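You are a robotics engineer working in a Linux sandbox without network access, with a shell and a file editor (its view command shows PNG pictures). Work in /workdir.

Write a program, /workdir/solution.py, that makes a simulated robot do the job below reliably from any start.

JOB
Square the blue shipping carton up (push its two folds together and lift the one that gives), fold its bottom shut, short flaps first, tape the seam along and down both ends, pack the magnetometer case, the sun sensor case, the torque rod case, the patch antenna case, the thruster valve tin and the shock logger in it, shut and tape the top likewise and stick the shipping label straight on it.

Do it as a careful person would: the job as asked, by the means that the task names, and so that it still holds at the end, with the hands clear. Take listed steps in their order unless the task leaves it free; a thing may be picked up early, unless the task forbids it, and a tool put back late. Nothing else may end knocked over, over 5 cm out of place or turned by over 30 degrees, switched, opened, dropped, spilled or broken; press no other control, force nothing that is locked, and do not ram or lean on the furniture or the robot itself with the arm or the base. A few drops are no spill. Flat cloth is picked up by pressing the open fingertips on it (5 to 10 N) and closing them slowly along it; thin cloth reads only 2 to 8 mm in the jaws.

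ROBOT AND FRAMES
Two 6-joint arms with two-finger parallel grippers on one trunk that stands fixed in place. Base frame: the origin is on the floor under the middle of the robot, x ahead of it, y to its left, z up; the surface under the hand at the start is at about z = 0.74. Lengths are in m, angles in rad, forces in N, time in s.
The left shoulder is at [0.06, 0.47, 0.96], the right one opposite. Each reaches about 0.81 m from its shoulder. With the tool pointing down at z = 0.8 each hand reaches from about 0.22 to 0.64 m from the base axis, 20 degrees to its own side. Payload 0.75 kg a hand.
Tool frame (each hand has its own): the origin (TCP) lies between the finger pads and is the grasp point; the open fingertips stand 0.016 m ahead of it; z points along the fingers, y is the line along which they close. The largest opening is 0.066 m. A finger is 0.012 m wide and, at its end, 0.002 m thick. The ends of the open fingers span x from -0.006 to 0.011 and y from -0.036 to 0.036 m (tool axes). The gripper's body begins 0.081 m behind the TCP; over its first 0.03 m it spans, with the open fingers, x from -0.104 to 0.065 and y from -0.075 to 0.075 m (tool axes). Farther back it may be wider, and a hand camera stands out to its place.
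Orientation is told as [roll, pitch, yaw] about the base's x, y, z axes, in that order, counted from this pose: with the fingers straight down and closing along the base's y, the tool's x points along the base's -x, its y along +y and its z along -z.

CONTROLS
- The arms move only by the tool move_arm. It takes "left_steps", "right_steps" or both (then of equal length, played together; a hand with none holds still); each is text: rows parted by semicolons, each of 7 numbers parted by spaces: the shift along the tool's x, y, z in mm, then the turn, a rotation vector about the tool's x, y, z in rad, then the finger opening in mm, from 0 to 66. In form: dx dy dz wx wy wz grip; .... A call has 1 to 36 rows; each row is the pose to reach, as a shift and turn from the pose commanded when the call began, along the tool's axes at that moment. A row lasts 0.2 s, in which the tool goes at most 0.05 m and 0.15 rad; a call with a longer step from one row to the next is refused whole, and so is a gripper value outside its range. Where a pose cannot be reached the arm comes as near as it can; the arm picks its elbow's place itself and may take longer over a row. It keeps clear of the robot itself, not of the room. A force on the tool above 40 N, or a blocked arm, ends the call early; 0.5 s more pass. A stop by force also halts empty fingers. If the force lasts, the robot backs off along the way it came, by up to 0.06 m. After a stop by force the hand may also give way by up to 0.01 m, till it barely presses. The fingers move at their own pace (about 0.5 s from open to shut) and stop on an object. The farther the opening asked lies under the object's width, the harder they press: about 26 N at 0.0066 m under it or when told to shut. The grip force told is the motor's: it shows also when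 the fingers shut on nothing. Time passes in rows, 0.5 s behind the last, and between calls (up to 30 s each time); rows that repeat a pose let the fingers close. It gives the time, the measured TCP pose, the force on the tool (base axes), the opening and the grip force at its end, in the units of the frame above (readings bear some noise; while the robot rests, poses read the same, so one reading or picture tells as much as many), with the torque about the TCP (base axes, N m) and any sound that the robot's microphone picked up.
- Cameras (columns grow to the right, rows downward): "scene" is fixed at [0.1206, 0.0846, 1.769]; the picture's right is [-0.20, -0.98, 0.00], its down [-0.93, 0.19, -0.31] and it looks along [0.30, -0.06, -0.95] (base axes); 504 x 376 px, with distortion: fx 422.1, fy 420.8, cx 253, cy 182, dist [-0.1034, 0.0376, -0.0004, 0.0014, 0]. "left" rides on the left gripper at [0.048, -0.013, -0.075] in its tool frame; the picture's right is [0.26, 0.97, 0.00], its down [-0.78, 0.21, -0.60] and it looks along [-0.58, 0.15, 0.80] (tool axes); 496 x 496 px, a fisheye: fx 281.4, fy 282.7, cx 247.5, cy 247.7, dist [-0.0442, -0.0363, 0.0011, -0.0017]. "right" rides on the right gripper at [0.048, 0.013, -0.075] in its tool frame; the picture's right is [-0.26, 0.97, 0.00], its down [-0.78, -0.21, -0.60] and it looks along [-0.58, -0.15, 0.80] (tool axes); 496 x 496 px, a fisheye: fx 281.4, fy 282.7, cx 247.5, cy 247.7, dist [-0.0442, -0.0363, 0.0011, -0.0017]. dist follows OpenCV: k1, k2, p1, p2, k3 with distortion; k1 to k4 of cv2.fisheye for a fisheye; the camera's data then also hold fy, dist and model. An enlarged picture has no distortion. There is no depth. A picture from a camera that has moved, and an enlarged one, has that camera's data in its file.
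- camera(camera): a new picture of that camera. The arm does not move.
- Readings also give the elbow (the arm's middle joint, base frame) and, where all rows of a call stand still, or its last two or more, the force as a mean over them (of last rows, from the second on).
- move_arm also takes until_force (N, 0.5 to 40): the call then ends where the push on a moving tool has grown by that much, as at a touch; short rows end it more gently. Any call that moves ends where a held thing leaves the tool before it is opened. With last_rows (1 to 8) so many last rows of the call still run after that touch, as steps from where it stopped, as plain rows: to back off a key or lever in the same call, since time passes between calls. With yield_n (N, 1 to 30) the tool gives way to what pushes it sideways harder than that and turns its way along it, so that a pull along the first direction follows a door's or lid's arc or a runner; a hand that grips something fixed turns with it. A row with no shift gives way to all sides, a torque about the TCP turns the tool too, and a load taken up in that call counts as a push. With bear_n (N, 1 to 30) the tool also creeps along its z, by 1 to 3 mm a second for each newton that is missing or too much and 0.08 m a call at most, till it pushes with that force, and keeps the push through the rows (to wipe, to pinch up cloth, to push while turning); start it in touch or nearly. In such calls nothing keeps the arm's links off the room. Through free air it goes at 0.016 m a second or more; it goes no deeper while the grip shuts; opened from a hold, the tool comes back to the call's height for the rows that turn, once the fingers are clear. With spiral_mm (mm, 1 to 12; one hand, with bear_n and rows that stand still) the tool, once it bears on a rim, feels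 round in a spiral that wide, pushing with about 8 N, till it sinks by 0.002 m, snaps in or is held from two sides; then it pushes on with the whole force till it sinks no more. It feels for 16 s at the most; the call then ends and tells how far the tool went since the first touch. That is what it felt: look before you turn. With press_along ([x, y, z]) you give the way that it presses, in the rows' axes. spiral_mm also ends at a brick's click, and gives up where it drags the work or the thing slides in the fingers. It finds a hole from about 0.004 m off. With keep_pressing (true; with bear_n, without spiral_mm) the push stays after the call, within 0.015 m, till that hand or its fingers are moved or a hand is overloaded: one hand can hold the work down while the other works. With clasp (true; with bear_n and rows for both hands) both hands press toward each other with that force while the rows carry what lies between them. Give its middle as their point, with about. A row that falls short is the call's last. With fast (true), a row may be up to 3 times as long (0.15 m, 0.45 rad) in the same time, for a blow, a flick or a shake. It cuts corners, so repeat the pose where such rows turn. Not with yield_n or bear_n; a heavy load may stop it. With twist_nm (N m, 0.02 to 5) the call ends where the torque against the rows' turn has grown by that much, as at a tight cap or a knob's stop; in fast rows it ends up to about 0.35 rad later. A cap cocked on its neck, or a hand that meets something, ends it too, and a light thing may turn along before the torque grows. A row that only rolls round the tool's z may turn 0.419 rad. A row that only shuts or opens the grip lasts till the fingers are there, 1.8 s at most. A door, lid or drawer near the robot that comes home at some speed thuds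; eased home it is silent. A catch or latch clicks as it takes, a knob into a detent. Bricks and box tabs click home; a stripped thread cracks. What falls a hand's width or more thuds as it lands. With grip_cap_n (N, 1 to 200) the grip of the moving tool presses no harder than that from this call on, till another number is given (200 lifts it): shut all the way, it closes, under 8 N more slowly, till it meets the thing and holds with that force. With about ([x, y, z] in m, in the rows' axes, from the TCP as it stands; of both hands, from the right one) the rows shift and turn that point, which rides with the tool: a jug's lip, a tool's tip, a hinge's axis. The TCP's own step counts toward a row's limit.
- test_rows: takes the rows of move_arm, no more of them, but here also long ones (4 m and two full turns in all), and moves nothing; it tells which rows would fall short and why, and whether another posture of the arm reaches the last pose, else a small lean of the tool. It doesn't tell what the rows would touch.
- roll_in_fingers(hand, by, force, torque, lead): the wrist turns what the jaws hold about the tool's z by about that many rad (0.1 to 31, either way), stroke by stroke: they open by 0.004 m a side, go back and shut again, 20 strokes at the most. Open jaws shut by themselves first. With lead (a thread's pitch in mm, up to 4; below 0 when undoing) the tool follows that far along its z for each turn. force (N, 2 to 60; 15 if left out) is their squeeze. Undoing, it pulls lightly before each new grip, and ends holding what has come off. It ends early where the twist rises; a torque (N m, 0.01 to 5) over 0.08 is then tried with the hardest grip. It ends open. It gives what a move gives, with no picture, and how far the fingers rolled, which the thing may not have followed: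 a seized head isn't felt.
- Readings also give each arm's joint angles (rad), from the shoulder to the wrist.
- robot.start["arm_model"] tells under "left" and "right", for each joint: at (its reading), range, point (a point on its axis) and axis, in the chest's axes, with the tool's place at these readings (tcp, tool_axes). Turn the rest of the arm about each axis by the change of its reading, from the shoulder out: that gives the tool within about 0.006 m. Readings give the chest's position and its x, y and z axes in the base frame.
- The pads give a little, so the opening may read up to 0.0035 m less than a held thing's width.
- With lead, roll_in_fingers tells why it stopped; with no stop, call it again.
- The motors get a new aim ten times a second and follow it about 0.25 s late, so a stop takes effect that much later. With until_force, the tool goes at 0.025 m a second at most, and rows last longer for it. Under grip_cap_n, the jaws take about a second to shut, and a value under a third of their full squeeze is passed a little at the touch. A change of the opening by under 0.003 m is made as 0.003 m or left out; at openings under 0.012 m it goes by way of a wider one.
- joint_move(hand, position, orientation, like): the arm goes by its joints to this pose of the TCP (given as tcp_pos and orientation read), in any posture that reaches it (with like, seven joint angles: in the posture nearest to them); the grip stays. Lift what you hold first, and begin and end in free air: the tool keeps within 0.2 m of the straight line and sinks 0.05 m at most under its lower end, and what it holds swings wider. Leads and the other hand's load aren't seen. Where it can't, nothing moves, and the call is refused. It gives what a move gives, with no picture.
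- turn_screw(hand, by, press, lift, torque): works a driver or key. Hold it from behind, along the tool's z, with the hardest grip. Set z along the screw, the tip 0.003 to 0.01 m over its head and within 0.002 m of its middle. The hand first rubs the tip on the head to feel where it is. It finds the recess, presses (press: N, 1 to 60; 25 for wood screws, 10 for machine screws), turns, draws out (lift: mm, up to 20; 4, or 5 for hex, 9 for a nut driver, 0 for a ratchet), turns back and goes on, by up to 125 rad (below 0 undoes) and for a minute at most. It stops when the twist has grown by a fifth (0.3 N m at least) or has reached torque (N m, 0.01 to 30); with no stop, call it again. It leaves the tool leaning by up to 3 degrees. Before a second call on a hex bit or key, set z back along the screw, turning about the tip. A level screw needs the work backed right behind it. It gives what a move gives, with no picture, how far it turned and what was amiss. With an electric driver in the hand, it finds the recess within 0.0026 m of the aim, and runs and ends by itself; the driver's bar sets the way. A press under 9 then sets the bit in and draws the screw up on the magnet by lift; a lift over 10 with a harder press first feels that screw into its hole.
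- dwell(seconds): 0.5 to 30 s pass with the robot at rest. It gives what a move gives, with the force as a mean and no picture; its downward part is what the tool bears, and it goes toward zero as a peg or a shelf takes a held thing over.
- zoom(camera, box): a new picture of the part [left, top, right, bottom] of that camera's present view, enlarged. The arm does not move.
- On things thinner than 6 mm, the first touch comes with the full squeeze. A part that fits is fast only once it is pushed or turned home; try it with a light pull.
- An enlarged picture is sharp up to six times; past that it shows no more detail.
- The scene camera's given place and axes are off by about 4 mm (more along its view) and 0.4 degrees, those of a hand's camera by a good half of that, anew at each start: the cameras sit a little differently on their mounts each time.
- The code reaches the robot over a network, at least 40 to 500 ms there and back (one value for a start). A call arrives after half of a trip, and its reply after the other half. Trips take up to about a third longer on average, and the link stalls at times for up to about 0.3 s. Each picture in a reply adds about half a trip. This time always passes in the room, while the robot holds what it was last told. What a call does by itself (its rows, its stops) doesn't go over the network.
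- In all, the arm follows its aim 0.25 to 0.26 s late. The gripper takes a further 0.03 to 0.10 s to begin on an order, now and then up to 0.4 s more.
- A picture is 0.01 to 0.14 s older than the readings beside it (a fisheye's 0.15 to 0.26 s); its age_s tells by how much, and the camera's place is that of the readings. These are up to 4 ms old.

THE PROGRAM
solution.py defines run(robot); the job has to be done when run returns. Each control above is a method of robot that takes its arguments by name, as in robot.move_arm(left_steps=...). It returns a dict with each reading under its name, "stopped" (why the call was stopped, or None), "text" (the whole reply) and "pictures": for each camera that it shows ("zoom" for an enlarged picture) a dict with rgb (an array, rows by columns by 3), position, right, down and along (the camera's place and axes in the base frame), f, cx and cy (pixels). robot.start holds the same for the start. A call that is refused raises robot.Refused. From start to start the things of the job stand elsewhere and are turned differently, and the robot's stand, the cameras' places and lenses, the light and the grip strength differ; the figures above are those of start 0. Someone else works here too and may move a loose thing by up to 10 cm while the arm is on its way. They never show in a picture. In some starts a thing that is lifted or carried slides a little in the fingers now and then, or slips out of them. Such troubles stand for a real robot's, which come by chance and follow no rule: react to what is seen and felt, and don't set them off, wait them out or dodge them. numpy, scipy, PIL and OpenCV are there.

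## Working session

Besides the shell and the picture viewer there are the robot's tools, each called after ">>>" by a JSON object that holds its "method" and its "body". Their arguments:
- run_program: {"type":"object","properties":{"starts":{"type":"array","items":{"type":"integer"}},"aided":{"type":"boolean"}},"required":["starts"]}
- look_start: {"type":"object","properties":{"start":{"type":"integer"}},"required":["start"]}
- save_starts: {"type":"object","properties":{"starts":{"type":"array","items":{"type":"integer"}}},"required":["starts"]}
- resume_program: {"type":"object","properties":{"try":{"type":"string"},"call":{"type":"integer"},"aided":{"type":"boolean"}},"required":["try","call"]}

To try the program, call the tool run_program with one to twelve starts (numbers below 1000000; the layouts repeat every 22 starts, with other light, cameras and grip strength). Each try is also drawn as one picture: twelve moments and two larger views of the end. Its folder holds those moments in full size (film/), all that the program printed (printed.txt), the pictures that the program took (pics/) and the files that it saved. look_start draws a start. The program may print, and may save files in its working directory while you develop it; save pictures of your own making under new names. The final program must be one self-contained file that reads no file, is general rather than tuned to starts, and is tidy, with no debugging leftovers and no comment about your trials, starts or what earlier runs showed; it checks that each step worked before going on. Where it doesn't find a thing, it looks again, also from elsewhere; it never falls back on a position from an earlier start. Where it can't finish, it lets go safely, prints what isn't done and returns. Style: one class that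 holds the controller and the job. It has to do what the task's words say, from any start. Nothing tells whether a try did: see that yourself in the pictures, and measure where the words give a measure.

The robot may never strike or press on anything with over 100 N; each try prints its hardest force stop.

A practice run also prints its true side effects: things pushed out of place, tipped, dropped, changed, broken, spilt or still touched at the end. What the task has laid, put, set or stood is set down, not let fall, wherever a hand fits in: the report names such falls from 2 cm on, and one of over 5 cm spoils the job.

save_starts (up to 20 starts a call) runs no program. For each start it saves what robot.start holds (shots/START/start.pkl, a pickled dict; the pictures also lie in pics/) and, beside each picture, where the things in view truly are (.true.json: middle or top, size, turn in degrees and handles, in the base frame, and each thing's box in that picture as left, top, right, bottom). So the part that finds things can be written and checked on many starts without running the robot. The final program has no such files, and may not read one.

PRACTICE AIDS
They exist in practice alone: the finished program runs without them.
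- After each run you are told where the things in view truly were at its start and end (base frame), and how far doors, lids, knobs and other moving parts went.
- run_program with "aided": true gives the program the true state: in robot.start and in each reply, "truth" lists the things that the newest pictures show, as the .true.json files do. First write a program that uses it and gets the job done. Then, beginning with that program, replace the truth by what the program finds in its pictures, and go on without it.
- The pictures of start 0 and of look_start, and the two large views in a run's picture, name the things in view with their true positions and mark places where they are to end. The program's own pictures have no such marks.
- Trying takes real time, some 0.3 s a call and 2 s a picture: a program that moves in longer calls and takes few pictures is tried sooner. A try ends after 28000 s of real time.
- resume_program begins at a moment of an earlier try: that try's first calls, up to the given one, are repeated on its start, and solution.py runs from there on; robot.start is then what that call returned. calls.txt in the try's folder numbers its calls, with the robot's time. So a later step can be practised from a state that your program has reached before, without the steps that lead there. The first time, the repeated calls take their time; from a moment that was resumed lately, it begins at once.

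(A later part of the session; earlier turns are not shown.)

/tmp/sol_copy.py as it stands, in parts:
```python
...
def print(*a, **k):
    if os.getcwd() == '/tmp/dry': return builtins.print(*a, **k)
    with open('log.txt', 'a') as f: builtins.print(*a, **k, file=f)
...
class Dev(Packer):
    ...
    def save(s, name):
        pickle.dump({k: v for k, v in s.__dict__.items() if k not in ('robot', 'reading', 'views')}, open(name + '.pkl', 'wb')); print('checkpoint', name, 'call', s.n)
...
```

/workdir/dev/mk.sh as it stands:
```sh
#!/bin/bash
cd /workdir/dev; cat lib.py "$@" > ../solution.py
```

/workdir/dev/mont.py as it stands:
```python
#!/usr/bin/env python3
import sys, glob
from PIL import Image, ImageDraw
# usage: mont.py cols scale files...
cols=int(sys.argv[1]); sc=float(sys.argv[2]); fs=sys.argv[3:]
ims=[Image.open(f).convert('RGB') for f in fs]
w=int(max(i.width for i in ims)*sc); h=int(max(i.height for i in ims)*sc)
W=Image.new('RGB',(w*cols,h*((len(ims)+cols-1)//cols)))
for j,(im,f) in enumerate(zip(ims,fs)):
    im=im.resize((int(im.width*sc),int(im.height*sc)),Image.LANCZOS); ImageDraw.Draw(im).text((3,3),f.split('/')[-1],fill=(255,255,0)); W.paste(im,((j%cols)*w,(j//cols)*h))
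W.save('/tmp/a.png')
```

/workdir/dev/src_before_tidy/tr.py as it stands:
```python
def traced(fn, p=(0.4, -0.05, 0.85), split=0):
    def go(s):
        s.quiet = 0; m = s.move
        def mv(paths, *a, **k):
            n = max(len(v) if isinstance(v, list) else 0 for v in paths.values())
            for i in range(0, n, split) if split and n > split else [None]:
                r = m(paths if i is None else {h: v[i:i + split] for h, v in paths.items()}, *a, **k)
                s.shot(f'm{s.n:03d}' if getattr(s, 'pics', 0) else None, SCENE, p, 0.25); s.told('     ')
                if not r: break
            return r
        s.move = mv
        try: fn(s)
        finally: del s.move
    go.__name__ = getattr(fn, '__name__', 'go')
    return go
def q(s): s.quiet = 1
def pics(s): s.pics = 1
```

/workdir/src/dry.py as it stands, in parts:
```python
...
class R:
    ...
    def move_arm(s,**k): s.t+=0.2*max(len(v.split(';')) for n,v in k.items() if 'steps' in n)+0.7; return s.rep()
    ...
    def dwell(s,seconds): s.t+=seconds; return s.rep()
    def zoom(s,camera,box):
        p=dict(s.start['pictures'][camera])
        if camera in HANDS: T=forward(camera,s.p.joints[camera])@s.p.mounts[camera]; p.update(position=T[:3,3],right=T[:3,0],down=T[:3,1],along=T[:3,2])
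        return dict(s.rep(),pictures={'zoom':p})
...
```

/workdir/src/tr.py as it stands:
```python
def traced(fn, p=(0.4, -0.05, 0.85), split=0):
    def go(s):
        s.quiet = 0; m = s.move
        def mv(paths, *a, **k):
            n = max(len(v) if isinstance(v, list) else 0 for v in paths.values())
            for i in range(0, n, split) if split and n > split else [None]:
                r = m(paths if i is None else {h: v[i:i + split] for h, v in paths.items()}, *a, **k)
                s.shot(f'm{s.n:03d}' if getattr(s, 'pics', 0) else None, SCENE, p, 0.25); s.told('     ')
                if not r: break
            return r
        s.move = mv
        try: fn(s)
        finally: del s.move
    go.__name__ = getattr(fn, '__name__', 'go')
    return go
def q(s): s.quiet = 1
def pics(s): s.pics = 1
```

```bash
cd /workdir/runs; sed -n '/== 3/,$p' 113_start20/log.txt | grep -v "fit carton scene 0.[0-5]" | cut -c1-200 | head -90; echo; sed -n '/== 3/,/== 4/p' 113_start110/log.txt | cut -c1-200 | head -16
```

```text
== 3 square the carton up
  [66] fit carton scene 0.76 [ 0.311 -0.062  0.747] 104.1 [3. 0. 0. 0. 0.] 
  [66] fit carton scene 0.76 [ 0.311 -0.062  0.798] 104.0 [ 3.  0. -0.  0.  0.] 
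  [66] fit carton scene 0.76 [ 0.311 -0.062  0.773] 104.0 [3. 0. 0. 0. 0.] 
  [66] fit carton scene 0.76 [ 0.311 -0.062  0.747] 104.1 [3. 0. 0. 0. 0.] 
  easiest take the shock logger ['T', 0.036, 0] {'l': (1.0, [-0.2, 0.2, 2.1, 0.0, 0.9, 0.1])}
  easiest reach the folds [-0.035, 28, 0, 0, 0, 0] {'l': (0.93, [-0.8, 0.3, 2.3, -1.1, 0.3, -0.1])}
  easiest reach the folds [0, 28, 0, 0, 0, 0] {'r': (0.99, [0.3, 0.3, 2.1, 0.7, 0.8, -0.4])}
  [70] fit carton left 0.97 [ 0.312 -0.067  0.798] 106.1 [ 3.  0. -0.  0.  0.] [ 1.3 -0.7 -0.1 -3.6  1.2 -0.1]
  [72] fit carton right 0.90 [ 0.312 -0.064  0.798] 105.0 [2. 0. 0. 1. 0.] [ 2.4 -0.2  0.2 -5.6 -2.5  1.7]
[73] t=125 mv | l [0.289 0.156 0.746] e[0 0 1] F[-2  3  3] g0.0/26 | r [ 0.363 -0.258  0.758] e[-1  1  0] F[0 1 2] g36.0
[74] t=128 mv | l [0.292 0.153 0.743] e[ 3 -4  7] F[-10  16  24] g0.0/25 | r [ 0.365 -0.258  0.75 ] e[2 1 4] F[-9 -6 14] g35.6
[75] t=130 mv | l [0.292 0.146 0.743] e[ 0 -1  0] F[-2  3  2] g0.0/26 | r [ 0.363 -0.249  0.759] e[2 1 1] F[-2 -2  0] g36.0
[76] t=132 mv | l [0.295 0.14  0.747] e[ -3  14 -12] F[-4 19  0] g0.0/26 | r [ 0.361 -0.246  0.76 ] e[ 10 -13  -1] F[  2 -20  -1] g38.8/9
[77] t=135 mv | l [0.294 0.145 0.745] e[ -2  13 -10] F[-2 13  6] g0.0/25 | r [ 0.357 -0.238  0.821] e[ 11 -16  -4] F[  5 -16  -4] g38.4/7
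[78] t=137 mv | l [0.298 0.14  0.748] e[ 2  6 -4] F[ 0  9 -1] g0.0/26 | r [ 0.358 -0.248  0.758] e[ 3 -9 -1] F[  2 -11   2] g37.4/4
[79] t=141 mv | l [0.284 0.19  0.827] e[-1  1 -1] F[ 3 -4 -3] g0.0/26 | r [ 0.372 -0.296  0.839] e[1 1 1] F[ 0  1 -4] g36.0
  [82] fit carton scene 0.75 [ 0.311 -0.062  0.747] 102.6 [3. 0. 0. 0. 0.] 
  [82] fit carton scene 0.75 [ 0.311 -0.062  0.798] 102.6 [3. 0. 0. 0. 0.] 
  [82] fit carton scene 0.75 [ 0.311 -0.062  0.773] 102.6 [3. 0. 0. 0. 0.] 
  [82] fit carton scene 0.75 [ 0.311 -0.062  0.747] 102.6 [3. 0. 0. 0. 0.] 
  easiest reach the folds [-0.035, 28, 0, 0, -0.001, 0] {'l': (0.99, [-0.8, 0.3, 2.3, -1.0, 0.3, -0.0])}
  easiest reach the folds [0, 28, 0, 0, -0.002, 0] {'r': (0.99, [0.3, 0.3, 2.2, 0.7, 0.8, -0.4])}
  [86] fit carton left 0.97 [ 0.311 -0.065  0.747] 104.5 [2. 1. 0. 0. 0.] [ 1.3 -0.5 -0.1 -3.5  1.  -0. ]
  [88] fit carton right 0.93 [ 0.311 -0.064  0.746] 103.6 [2. 0. 0. 0. 0.] [ 2.4 -0.1  0.1 -5.6 -2.6  1.6]
[89] t=163 mv | l [0.295 0.156 0.745] e[1 0 0] F[-2  2  3] g0.0/26 | r [ 0.357 -0.262  0.756] e[-2 -1  0] F[-2 -1  2] g36.0
[90] t=166 mv | l [0.296 0.154 0.741] e[ 3 -3  6] F[-6 11 18] g0.0/26 | r [ 0.36  -0.261  0.75 ] e[ 1 -1  6] F[-15 -11  22] g35.6
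[91] t=168 mv | l [0.297 0.147 0.742] e[1 0 1] F[-2  3  3] g0.0/26 | r [ 0.358 -0.25   0.757] e[2 1 0] F[-3 -1  0] g36.0
[92] t=170 mv | l [0.3   0.14  0.746] e[ -2  14 -11] F[-2 20  0] g0.0/26 | r [ 0.356 -0.248  0.758] e[  9 -13  -2] F[  4 -19  -3] g38.8/9
[93] t=173 mv | l [0.299 0.144 0.745] e[-1 12 -9] F[-5 13  7] g0.0/26 | r [ 0.353 -0.24   0.818] e[ 10 -16  -5] F[  4 -18  -6] g38.4/8
[94] t=175 mv | l [0.301 0.141 0.746] e[ 1  6 -5] F[-2  9  0] g0.0/25 | r [ 0.353 -0.249  0.757] e[ 2 -7 -2] F[  0 -10   5] g37.0/4
[95] t=178 mv | l [0.288 0.19  0.826] e[-1  1 -1] F[ 2 -4 -3] g0.0/26 | r [ 0.365 -0.297  0.838] e[1 0 1] F[-1  0 -3] g36.0
  [98] fit carton scene 0.75 [ 0.311 -0.064  0.747] 101.5 [3. 0. 0. 0. 0.] 
  [98] fit carton scene 0.74 [ 0.31  -0.064  0.798] 101.4 [3. 0. 0. 0. 0.] 
  [98] fit carton scene 0.75 [ 0.311 -0.064  0.773] 101.4 [3. 0. 0. 0. 0.] 
  [98] fit carton scene 0.75 [ 0.311 -0.064  0.746] 101.4 [ 3.  0. -0.  0.  0.] 
  easiest reach the folds [-0.035, 28, 0, 0, 0.001, 0] {'l': (0.99, [-0.8, 0.3, 2.3, -1.0, 0.3, -0.0])}
  easiest reach the folds [0, 28, 0, 0, 0.002, 0] {'r': (0.99, [0.3, 0.3, 2.2, 0.7, 0.8, -0.4])}
  [102] fit carton left 0.99 [ 0.311 -0.066  0.746] 103.3 [ 2.  0. -0.  0.  0.] [ 1.3 -0.4 -0.1 -3.5  1.  -0.1]
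  [104] fit carton right 0.95 [ 0.31  -0.066  0.746] 102.5 [2. 0. 0. 1. 0.] [ 2.4 -0.   0.1 -5.6 -2.6  1.6]
[105] t=201 mv | l [0.297 0.155 0.747] e[ 0 -1  0] F[-2  2  4] g0.0/26 | r [ 0.353 -0.263  0.759] e[0 0 0] F[2 1 2] g36.0
[106] t=204 mv | l [0.299 0.154 0.741] e[ 1 -2  4] F[-6  8 14] g0.0/26 | r [ 0.356 -0.262  0.75 ] e[2 1 2] F[-8 -4 11] g35.8
[107] t=206 mv | l [0.299 0.145 0.744] e[ 0 -1  0] F[-2  2  2] g0.0/26 | r [ 0.354 -0.253  0.76 ] e[2 0 1] F[-2 -2  1] g36.0
[108] t=207 mv | l [0.304 0.124 0.759] e[ 0 -2  0] F[ 0  0 -2] g0.0/25 | r [ 0.345 -0.238  0.763] e[ 2 -1  0] F[ 1 -1 -2] g36.0
[109] t=210 mv | l [0.292 0.174 0.838] e[-1  1 -1] F[ 3 -2 -3] g0.0/25 | r [ 0.357 -0.286  0.844] e[2 1 1] F[ 1  1 -3] g36.0
  [112] fit carton scene 0.72 [ 0.308 -0.052  0.746] 100.9 [2. 0. 0. 0. 0.] 
  [112] fit carton scene 0.73 [ 0.307 -0.052  0.798] 100.8 [3. 0. 0. 0. 0.] 
  [112] fit carton scene 0.72 [ 0.308 -0.052  0.773] 100.9 [3. 0. 0. 0. 0.] 
  [112] fit carton scene 0.72 [ 0.308 -0.052  0.746] 100.9 [2. 0. 0. 0. 0.] 
  easiest reach the folds [-0.035, 28, 0, 0, -0.001, 0] {'l': (0.99, [-0.7, 0.3, 2.3, -1.1, 0.3, 0.0])}
  easiest reach the folds [0, 28, 0, 0, 0.002, 0] {'r': (0.99, [0.4, 0.3, 2.2, 0.7, 0.7, -0.4])}
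  [116] fit carton left 0.97 [ 0.307 -0.055  0.798] 102.7 [3. 1. 0. 0. 0.] [ 1.3 -0.4 -0.1 -3.5  1.1 -0. ]
  [118] fit carton right 0.94 [ 0.307 -0.054  0.798] 101.9 [2. 0. 0. 1. 0.] [ 2.4 -0.   0.  -5.7 -2.6  1.6]
[119] t=233 mv | l [0.297 0.167 0.744] e[ 1 -1  0] F[-2  2  3] g0.0/26 | r [ 0.349 -0.253  0.759] e[ 0 -1  0] F[0 1 1] g36.0
[120] t=236 mv | l [0.298 0.164 0.741] e[ 3 -4  6] F[-9 14 23] g0.0/25 | r [ 0.35  -0.251  0.75 ] e[2 0 2] F[-6 -3 11] g35.6
[121] t=238 mv | l [0.298 0.157 0.742] e[ 0 -1  0] F[-2  3  2] g0.0/26 | r [ 0.348 -0.242  0.76 ] e[2 0 1] F[-4 -1  3] g36.0
[122] t=240 mv | l [0.302 0.151 0.745] e[ -1  13 -11] F[-3 20  0] g0.0/26 | r [ 0.346 -0.239  0.761] e[  8 -12  -2] F[  2 -19  -2] g38.8/9
[123] t=243 mv | l [0.299 0.148 0.746] e[-3  6 -6] F[1 0 1] g0.0/26 | r [ 0.335 -0.215  0.827] e[1 0 0] F[ 0  0 -3] g36.0
[124] t=250 mv | l [0.297 0.152 0.754] e[-2  2 -2] F[0 0 2] g0.0/26 | r [ 0.314 -0.115  0.914] e[0 1 1] F[-2 -4  0] g36.0
[125] t=252 mv | l [0.298 0.154 0.743] e[ 0 -1  0] F[-2  2  2] g0.0/26 | r [ 0.333 -0.194  0.87 ] e[-1  0 -1] F[0 0 2] g36.0
[126] t=256 mv | l [0.287 0.204 0.822] e[-1  1 -1] F[ 2 -3 -4] g0.0/26 | r [ 0.344 -0.243  0.951] e[0 0 0] F[ 1  1 -4] g36.0
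  [129] fit carton scene 0.64 [ 0.298 -0.057  0.779] 97.6 [ 3. -0. -0. -0.  0.] 
  [129] fit carton scene 0.63 [ 0.298 -0.057  0.798] 97.6 [ 3. -0. -0.  0.  0.] 
  [129] fit carton scene 0.64 [ 0.298 -0.057  0.773] 97.6 [ 2. -0.  0. -0.  0.] 
  [129] fit carton scene 0.62 [ 0.299 -0.057  0.746] 97.7 [ 2. -0. -0.  0.  0.] 
  [130] fit carton scene 0.64 [ 0.298 -0.057  0.779] 97.5 [ 3. -0. -0.  0.  0.] 
  [129] fit carton scene 0.64 [ 0.298 -0.057  0.779] 97.6 [ 2. -0. -0. -0.  0.] 
  [135] fit carton scene 0.63 [ 0.298 -0.057  0.773] 97.6 [ 2. -0.  0.  0.  0.] 
  [129] fit carton scene 0.64 [ 0.298 -0.057  0.773] 97.7 [ 2. -0. -0.  0.  0.] 
  [136] fit carton scene 0.64 [ 0.298 -0.057  0.746] 97.7 [ 2. -0. -0.  0.  0.] 
  [129] fit carton scene 0.65 [ 0.298 -0.057  0.746] 97.7 [ 2. -0. -0. -0.  0.] 
  [139] fit carton scene 0.64 [ 0.298 -0.057  0.746] 97.7 [ 2. -0. -0. -0.  0.] 
  easiest reach the folds [-0.035, 28, 0, 0, 0.001, 0] {'l': (0.99, [-0.7, 0.3, 2.3, -1.0, 0.4, 0.0])}
  easiest reach the folds [0, 28, 0, 0, -0.002, 0] {'r': (0.99, [0.4, 0.2, 2.3, 0.8, 0.7, -0.4])}
  [143] fit carton left 0.97 [ 0.297 -0.059  0.747] 99.3 [ 2.  0. -0.  0.  0.] [ 1.3 -0.3 -0.  -3.4  1.  -0.1]
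  [145] fit carton right 0.84 [ 0.296 -0.058  0.746] 98.5 [ 2. -0. -0.  1.  0.] [ 2.4  0.   0.  -5.7 -2.6  1.5]
[146] t=284 mv | l [0.299 0.163 0.746] e[ 1 -1  0] F[-2  3  3] g0.0/26 | r [ 0.323 -0.259  0.755] e[-3  0 -1] F[-2 -1  3] g36.0
[147] t=287 mv | l [0.301 0.161 0.741] e[ 2 -3  4] F[-7 10 14] g0.0/25 | r [ 0.326 -0.258  0.749] e[-1  0  5] F[-16 -13  28] g35.6
[148] t=290 mv | l [0.3   0.153 0.743] e[0 0 0] F[-2  3  2] g0.0/26 | r [ 0.326 -0.248  0.756] e[1 0 0] F[-3 -1  3] g36.0
[149] t=291 mv | l [0.303 0.133 0.759] e[ 0 -1  1] F[ 0  0 -3] g0.0/26 | r [ 0.321 -0.234  0.761] e[2 1 0] F[ 0  0 -2] g36.0
[150] t=295 mv | l [0.294 0.184 0.837] e[-1  1 -1] F[ 3 -4 -3] g0.0/25 | r [ 0.33  -0.283  0.842] e[1 0 1] F[ 0  1 -4] g36.0
  [153] fit carton scene 0.64 [ 0.297 -0.044  0.746] 97.3 [ 2. -0. -0.  0.  0.] 
  [153] fit carton scene 0.64 [ 0.296 -0.044  0.798] 97.2 [ 3. -0.  0.  0.  0.] 
  [153] fit carton scene 0.64 [ 0.296 -0.044  0.773] 97.2 [ 2. -0. -0.  0.  0.] 
  [153] fit carton scene 0.64 [ 0.297 -0.044  0.746] 97.3 [ 2. -0.  0.  0.  0.] 
  [154] fit carton scene 0.64 [ 0.296 -0.044  0.746] 97.3 [ 2. -0.  0.  0.  0.] 
  [153] fit carton scene 0.64 [ 0.296 -0.044  0.746] 97.3 [ 2. -0. -0.  0.  0.] 
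  [158] fit carton scene 0.64 [ 0.296 -0.044  0.773] 97.2 [ 2. -0.  0.  0.  0.] 
  [153] fit carton scene 0.64 [ 0.296 -0.044  0.773] 97.2 [ 2. -0. -0.  0.  0.] 
  [159] fit carton scene 0.63 [ 0.296 -0.044  0.746] 97.3 [ 2. -0.  0.  0.  0.] 

== 3 square the carton up
  [65] fit carton scene 1.00 [ 0.377 -0.101  0.747] 84.6 [ 2.  0.  0. -1.  0.] 
  easiest take the thruster valve tin ['T', 0.048, 0] {'l': (0.99, [-0.6, 0.0, 2.3, 0.0, 0.8, 1.0])}
  easiest take the shock logger ['T', 0.036, 0] {'l': (0.98, [-0.8, 0.1, 2.2, -0.0, 0.6, -1.5])}
  easiest reach the folds [0, 28, 0, 0, 0, 0] {'l': (0.99, [-0.6, 0.5, 1.8, -0.7, 0.7, -0.0])}
  easiest reach the folds [0.035, 28, 0, 0, 0, 0] {'r': (0.99, [0.3, 0.1, 2.4, 0.9, 0.6, -0.4])}
  [69] fit carton left 0.87 [ 0.377 -0.105  0.747] 85.3 [ 2. -0.  0. -1.  0.] [ 0.6 -0.3  0.3 -1.   2.  -0.5]
  [71] fit carton right 1.00 [ 0.378 -0.103  0.747] 84.5 [ 2. -0.  0.  0.  0.] [ 0.1 -0.1 -0.3  1.1  1.5  1.8]
[72] t=120 mv | l [0.399 0.113 0.747] e[ 1 -2  1] F[-4  4  2] g0.0/26 | r [ 0.321 -0.302  0.757] e[-2  0 -1] F[1 0 3] g36.0
[73] t=123 STOP stopped in row 11 (right hand): the force on the tool passed its limit at 44 N (the readings are fro | l [0.4   0.112 0.741] e[ 1 -3  5] F[-3  4  9] g0.0/26 | r [ 0.324 -0.301  0.752] 
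[75] t=125 mv | l [0.4   0.111 0.742] e[0 0 0] F[0 0 0] g0.0/26 | r [ 0.324 -0.3    0.752] e[0 0 0] F[-3 -1  4] g35.8
[76] t=127 mv | l [0.398 0.105 0.743] e[0 0 1] F[-5  3  2] g0.0/26 | r [ 0.326 -0.292  0.759] e[ 1 -1  0] F[-3 -1  3] g36.0
[77] t=129 mv | l [0.4   0.1   0.747] e[11 19 -8] F[ 3 16  0] g0.0/26 | r [ 0.325 -0.288  0.759] e[ -1 -11  -6] F[ -4 -17  -3] g38.3/8
[78] t=133 mv | l [0.4   0.101 0.746] e[ 8 14 -5] F[ 3  9 -1] g0.0/26 | r [ 0.325 -0.272  0.826] e[ 1 -6 -2] F[ -3 -11  -2] g37.3/4
[79] t=141 mv | l [0.395 0.102 0.752] e[ 1  7 -4] F[0 3 0] g0.0/26 | r [ 0.335 -0.163  0.916] e[3 0 4] F[-3 -6  6] g36.0
[80] t=143 mv | l [0.4   0.103 0.745] e[2 1 1] F[-5  4  2] g0.0/26 | r [ 0.33  -0.243  0.87 ] e[1 0 0] F[0 0 3] g36.2
```

```bash
cd /workdir/runs; ls 113_start21/pics | tail -40 | tr '\n' ' '; python3 /workdir/dev/mont.py 4 0.9 113_start21/pics/{096,097,098,099,100,101}_*.png 2>&1 | tail -1; cat /workdir/src/55_carry.py
```

```text
140_zoom.json 140_zoom.png 145_zoom.json 145_zoom.png 147_zoom.json 147_zoom.png 152_zoom.json 152_zoom.png 155_zoom.json 155_zoom.png 160_zoom.json 160_zoom.png 162_zoom.json 162_zoom.png 167_zoom.json 167_zoom.png 172_zoom.json 172_zoom.png 174_zoom.json 174_zoom.png 176_zoom.json 176_zoom.png 177_zoom.json 177_zoom.png 178_zoom.json 178_zoom.png 179_zoom.json 179_zoom.png 180_zoom.json 180_zoom.png 181_zoom.json 181_zoom.png 182_zoom.json 182_zoom.png 184_zoom.json 184_zoom.png 185_zoom.json 185_zoom.png 187_zoom.json 187_zoom.png FileNotFoundError: [Errno 2] No such file or directory: '113_start21/pics/096_*.png'

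    # ------------------------------------------------------------ moving the carton

    def hull(self):
        """The box round the square carton with its upper flaps straight, in its own frame."""
        points = corners(carton_boxes(SQUARE, np.zeros(4), self.lower_flaps)).reshape(-1, 3)
        return box((points.min(0) + points.max(0)) / 2, np.ptp(points, axis=0))

    def resting(self, T, lift=0.0):
        """A pose of the carton, raised or lowered until its lowest point is so high over the table."""
        return shifted(T, UP * (TABLE + lift - corners(placed(T, self.hull()))[..., 2].min()))

    def spots(self, places, *rolls):
        """The carton's poses at places (x, y, yaw), with x counted from as near to the robot as the table allows."""
        near = max(self.edge + 0.085, 0.35)
        return [self.resting(upright((near + x, y, 0), rad(yaw)) @ rolled(roll))
                for x, y, yaw in places for roll in rolls or [0]]

    def rated(self, spots, then=lambda T, most: most):
        """The spots that are clear of other things, each with how easy then(T, most) finds the next steps there."""
        others = balls_round(self.surroundings(CARTON, "table", "platform"))
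        rooms = [(T, min(0.9, clearance(others, placed(T, self.hull())) / 0.025)) for T in spots]
        return [(T, then(T, room)) for T, room in rooms if room > 0]

    def see_carton(self, *flaps):
        """Measure where the squared carton is; its upper flaps are as they were, or at one of these sets of angles."""
        T = self.resting(self.where(CARTON))
        self.see_guesses([(T, (90, *angles)) for angles in flaps or [self.flaps()]])

    def upper_side(self, T):
        """Which side of the taped carton is seen to be up near a pose: -1 its bottom, 0 a printed wall, 1 its open top.

        Its outline is much the same in all three cases.
        """
        middle = upright((*placed(T, self.hull())[0, 0, :2], TABLE + 0.18), azimuth(T[:3, 0]))
        top = apply(middle, level_grid((-0.09, -0.066), (0.09, 0.066), 0.003, 0))
        view = self.view(SCENE, top, 0.15)
        tape, letters = [sample(likeness(name, view), project(view, top)).mean() for name in (TAPE, LABEL)]
        return -1 if tape > 0.15 else 0 if letters > 0.03 else 1

    def clasps(self, side, *poses):
        """Ways to lay the fingers' ends, which alone hold by friction, on a short wall: high up at all these poses."""
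        middle = sum(T[2, :3] * (0.875 - T[2, 3]) for T in poses).clip((0, -0.045, -0.03), (0, 0.045, 0.03))
        return [facing(middle + (side * (LENGTH / 2 + CARD), 0, 0), (-side, 0, 0), y=(0, sign, 0)) @ pitched(pitch)
                for pitch in (8, 0, -8) for sign in (1, -1)]

    def ease_of_clasping(self, T, most=0.9):
        return self.ease_of(*[(self.clasps(side, T), lambda H, hand=hand: {hand: [backed(T @ H, 0.035), T @ H]}, CLASP)
                              for hand, side in SIDES], most=most)

    def stand_up(self, *then):
        """Lift the carton by its short walls and roll it, a quarter at a time, till the flaps to be folded point up."""
        for _ in range(8):
            T = self.where(CARTON)
            if T[2, 2] > 0.5:
                return
            self.look_round()
            upside_down, hard_to_clasp = T[2, 2] < -0.5, self.ease_of_clasping(T) < 0.4
            if hard_to_clasp and upside_down:
                self.slide_shut()
            elif hard_to_clasp:
                self.slide_lying()
            else:
                spots = (self.rated(self.spots(ACROSS, 90, -90), self.ease_of_clasping) if upside_down
                         else self.rated(self.spots(ACROSS), *then))
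                self.carry(spots, self.clasps, CLASP, CLASP, lift=0.04, squeeze=10)
        raise Failed("the carton doesn't get turned over")

    def slide(self, spots, *how):
        """Slide the carton to the best of some rated spots, or half of the way if the hands can't follow it there."""
        return self.carry(spots + [(blend(self.where(CARTON), T, 0.5), 0.7 * ease) for T, ease in spots], *how)

    def slide_lying(self):
        """Nudge the carton on its side to where both hands can clasp it."""
        def grasps(side, start, _):
            up = start[2, :3]
            tip, way = vec(side * (LENGTH / 2 + CARD + 0.005), 0, 0) + up * 0.03, -side * vec(1, 0, 0)
            hands = [facing(tip, way * math.sin(rad(tilt)) - up * math.cos(rad(tilt)), y=(0, 0, sign))
                     for tilt in (55, 42, 68, 30) for sign in (1, -1)]
            return [turned(H, way * swivel, tip) for swivel in (0, 0.6, -0.6) for H in hands]

        T = self.where(CARTON)
        off = wrap(SQUARE - azimuth(T[:3, 0]))
        spots = [shifted(turned(T, UP * off * share, T[:3, 3]), heading(SQUARE - off + off * share / 2) * by)
                 for by in (0, 0.04, -0.04, 0.08, -0.08, 0.12, -0.12) for share in (1, 0.5, 0)]
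        self.slide(self.rated(spots, self.ease_of_clasping), grasps, CLASP, CLASP)

    def slide_shut(self):
        """Slide the carton, taped side up, to where both hands can clasp it; each goes astride a corner."""
        def grasps(side, *_):
            out = side * unit((1, 1, 0))
            tip = side * vec(LENGTH / 2 + CARD, WIDTH / 2 + CARD, 0) + out * (0.005 - CLASP / 2) - UP * 0.02
            return [facing(tip, UP * math.cos(rad(tilt)) - out * math.sin(rad(tilt)), y=np.cross(UP, out) * sign)
                    for tilt in (55, 40) for sign in (-1, 1)]

        self.slide(self.rated(self.spots(ACROSS, 180), self.ease_of_clasping), grasps, CLASP, CLASP)

    def slide_open(self, places, ease):
        """Slide the carton by its two standing long flaps to the one of some places where it is easiest to go on."""
        def grasps(side, *_):
            over_short_flap = ((0.08, 40), (0.09, 60)) if self.flaps()[1::2].min() > 76 else ()
            across, height = -side * (WIDTH + CARD) / 2, HINGE[0] + FLAP - 0.035
            return [pointing(vec(side * along, across, height), vec(-side, 0, 0), tilt, y=(0, sign, 0))
                    for along, tilt in ((0.06, 20), (0.06, 0), *over_short_flap, (0, 0)) for sign in (1, -1)]

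        self.look_round()
        spots = self.rated(self.spots(places), ease)
        for _ in range(4):
            if 0.6 * self.slide(spots, grasps, 0.04, 0, 0.003) < ease(self.where(CARTON)):
                return
        raise Failed("the carton doesn't get to where it is needed")

    def carry(self, spots, grasps, wide, narrow, lift=0.0, squeeze=0):
        """Take the carton in both hands to the best of some rated spots. Gives that one's rating.

        grasps(side, start, goal) gives a hand's choices; the fingers come at a wide opening and hold at a narrow one.
        """
        others = balls_round(self.surroundings(CARTON, "table", "platform"))
        way = {}

        def course(goal):
            start = self.resting(self.where(CARTON))
            between = [self.resting(blend(start, goal, t), lift) for t in np.linspace(0, 1, 9)]
            return [start, *between, self.resting(goal, min(lift, 0.006)), goal]

        def path(grasp, steps):
            poses = [T @ grasp for T in steps[:1] + steps[1:-2:2] + steps[-1:]]
            return [backed(poses[0], back), *poses, backed(poses[-1], back)]

        def plan():
            best = 0
            for goal, rating in spots:
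                if rating <= 1.1 * best:
                    continue
                steps, tried = course(goal), {}
                ease = min(rating, *[0.2 + clearance(others, placed(T, self.hull())) / 0.02 for T in steps[3:]])
                try:
                    for hand, side in SIDES:
                        tried[hand] = self.easiest("hold the carton", grasps(side, steps[0], goal),
                                                   lambda grasp: {hand: path(grasp, steps)}, CARTON,
                                                   opening=wide, least=1.1 * best, most=ease)
                        ease = self.ease
                except Failed:
                    continue
                best = ease
                way.update(tried, goal=goal, rating=rating)
            if not best:
                raise Failed("there is no way to move the carton")
            return {hand: (way[hand][1][hand], wide) for hand in HANDS}

        def holding(poses):
            return {hand: [self.pressing(hand, T @ way[hand][0], -side * squeeze * T[:3, 0]) for T in poses]
                    for hand, side in SIDES}

        def beside(T, *gaps):
            return {hand: [backed(T @ way[hand][0], gap) for gap in gaps] for hand in HANDS}

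        back = 0.035 if narrow else 0.06
        self.approach(CARTON, plan)
        steps = course(way["goal"])
        self.move(beside(steps[0], 0.008), 0.06)
        self.move(holding(steps[:1]), 0.025)
        self.set_grip(dict.fromkeys(HANDS, narrow))
        if self.move(holding(steps[1:-1]), 0.08):
            self.move(holding(steps[-1:]), 0.02, rest=1)
        else:
            self.move({hand: shifted(self.aim(hand), -UP * lift) for hand in HANDS}, 0.03)
        self.set_grip(dict.fromkeys(HANDS, wide))
        self.move({hand: [backed(self.at(hand), gap) for gap in (0.003, back)] for hand in HANDS}, 0.05)
        self.expect(CARTON, steps[-1])
        self.park(*HANDS)
        between = [blend(steps[0], steps[-1], t) for t in (0.7, 0.3)]
        poses = steps[-1], steps[0], *[resting_on(T, end) for T in between for end in (steps[-1], steps[0])]
        if squeeze and self.lower_flaps:
            up = self.upper_side(steps[-1])
            poses = [T for T in poses if round(T[2, 2]) == up] or poses
        self.see_guesses([(T, (90, *self.flaps())) for T in poses])
        return way["rating"]
```

```bash
cd /workdir/src; cat > /tmp/peek.py <<'E'
def run(robot):
    from PIL import Image
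    import builtins
    def pics(tag):
        for cam, bx in (('scene', [130, 60, 380, 250]), ('left', [150, 100, 400, 400]), ('right', [0, 0, 495, 495])):
            Image.fromarray(robot.zoom(camera=cam, box=bx)['pictures']['zoom']['rgb']).save(f'{tag}_{cam}.png')
    pics('a')
    r = robot.move_arm(left_steps='0 0 0 0 0 0 20; 0 0 0 0 0 0 20; 0 0 0 0 0 0 20; 0 0 0 0 0 0 20'); builtins.print(r['text'][:700])
    robot.dwell(seconds=1); pics('b')
E
./mk.sh /tmp/peek.py; cat mk.sh
```

```text
#!/bin/bash
cd /workdir/src; cat [0-8][0-9]_*.py dev.py tr.py "$@" > ../solution.py
```

>>> {"method": "resume_program", "body": {"try": "113_start21", "call": 100}}

```text
start 21: the program ran to its end; ended at 181 s after 8 calls; force stops 1, the hardest at 44 N; side effects: ship carton left is still touched; picture: runs/114_start21/film.png
truly, at the start (base frame, m): blue shipping carton middle [0.449, -0.066, 0.742], turned -106.0 degrees; magnetometer case middle [0.417, 0.339, 0.754], turned -151.0 degrees; blue shipping carton inside top [0.406, -0.053, 0.828], turned -106.0 degrees; sun sensor case middle [0.548, 0.326, 0.753], turned 133.0 degrees; torque rod case middle [0.59, 0.104, 0.754], turned -58.0 degrees; patch antenna case middle [0.491, 0.129, 0.751], turned 123.0 degrees; thruster valve tin middle [0.309, 0.13, 0.756], turned 179.0 degrees; shock logger middle [0.399, 0.216, 0.75], turned 135.0 degrees; shipping label middle [0.776, -0.412, 0.815], turned -110.0 degrees; blue shipping carton back bottom flap middle [0.311, -0.202, 0.752], turned to 0.0 degrees (shut 90.0, open 0.0); blue shipping carton front bottom flap middle [0.359, -0.039, 0.742], turned to 0.0 degrees (shut 90.0, open 0.0); blue shipping carton back wall middle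 [0.401, -0.229, 0.752], turned to 178.0 degrees (shut 90.0, open 0.0); blue shipping carton left bottom flap middle [0.373, -0.007, 0.749], turned to 0.0 degrees (shut 90.0, open 0.0); blue shipping carton left wall middle [0.459, -0.032, 0.749], turned to 2.0 degrees (shut 90.0, open 0.0); blue shipping carton back top flap middle [0.491, -0.255, 0.752], turned to 0.0 degrees (shut 90.0, open 0.0); blue shipping carton front top flap middle [0.539, -0.092, 0.742], turned to 0.0 degrees (shut 90.0, open 0.0)
truly, at the end (base frame, m): blue shipping carton middle [0.465, -0.024, 0.8], turned -101.0 degrees; magnetometer case middle [0.417, 0.339, 0.754], turned -151.0 degrees; sun sensor case middle [0.548, 0.326, 0.753], turned 133.0 degrees; torque rod case middle [0.59, 0.104, 0.754], turned -58.0 degrees; patch antenna case middle [0.507, 0.227, 0.751], turned 61.0 degrees; thruster valve tin middle [0.306, 0.301, 0.756], turned -125.0 degrees; shock logger middle [0.399, 0.216, 0.75], turned 135.0 degrees; shipping label middle [0.776, -0.412, 0.815], turned -110.0 degrees; blue shipping carton left wall middle [0.471, 0.009, 0.815], turned to 2.0 degrees (shut 90.0, open 0.0); blue shipping carton left bottom flap middle [0.383, 0.025, 0.815], turned to 0.0 degrees (shut 90.0, open 0.0); blue shipping carton front bottom flap middle [0.373, -0.006, 0.801], turned to -0.0 degrees (shut 90.0, open 0.0); blue shipping carton left top flap middle [0.559, -0.008, 0.815], turned to -0.0 degrees (shut 90.0, open 0.0); red tape gun middle [0.43, -0.495, 0.769], turned -9.0 degrees; blue shipping carton front top flap middle [0.557, -0.041, 0.8], turned to 0.2 degrees (shut 90.0, open 0.0); blue shipping carton right wall middle [0.428, -0.221, 0.758], turned to 2.0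 degrees (shut 90.0, open 0.0); blue shipping carton right bottom flap middle [0.34, -0.204, 0.758], turned to -0.0 degrees (shut 90.0, open 0.0)
truly, parts that move: blue shipping carton back bottom flap turns from 90 (shut) to 0 (open) degrees: 0 at the start, 0 to 0 on the way, 0 at the end; blue shipping carton front bottom flap turns from 90 (shut) to 0 (open) degrees: 0 at the start, 0 to 0 on the way, -0 at the end; blue shipping carton back wall turns from 90 (shut) to 0 (open) degrees: 178 at the start, 178 to 178 on the way, 178 at the end; blue shipping carton left bottom flap turns from 90 (shut) to 0 (open) degrees: 0 at the start, 0 to 0 on the way, 0 at the end; blue shipping carton left wall turns from 90 (shut) to 0 (open) degrees: 2 at the start, 2 to 2 on the way, 2 at the end; blue shipping carton back top flap turns from 90 (shut) to 0 (open) degrees: 0 at the start, 0 to 0 on the way, 0 at the end; blue shipping carton front top flap turns from 90 (shut) to 0 (open) degrees: 0 at the start, 0 to 0.2 on the way, 0.2 at the end; blue shipping carton left top flap turns from 90 (shut) to 0 (open) degrees: 0 at the start, 0 to 0 on the way, -0 at the end
time: 178.9
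left_tcp_pos: [0.4647, 0.1142, 0.844]
left_orientation: [-0.541, 0.009, -0.276]
left_force: [3.1, -2.5, -3.1]
left_mean force: [3.05, -2.62, -2.95]
left_ft_torque: [-0.03, -0.12, 0.05]
left_finger_gap: 0.0201
left_grip_force: 0.1
left_joint angles: [0.534, 0.695, 0.0, 1.351, 0.616, 1.045, -0.042]
left_elbow: [0.265, 0.349, 1.152]
right_tcp_pos: [0.3617, -0.3868, 0.8592]
right_orientation: [0.529, 0.023, -0.29]
right_force: [-1.1, 1.5, -4.3]
right_mean force: [-0.33, 0.82, -4.04]
right_ft_torque: [-0.06, -0.12, -0.05]
right_finger_gap: 0.036
right_grip_force: 0.1
right_joint angles: [-0.052, 0.063, 0.0, 2.353, 0.78, 0.78, -0.34]
right_elbow: [0.138, -0.4741, 1.256]
left joints all
```

```bash
cd /workdir/runs/114_start21; python3 /workdir/dev/mont.py 3 1.2 a_scene.png a_left.png a_right.png b_scene.png b_left.png b_right.png
```

```text
(no output)
```

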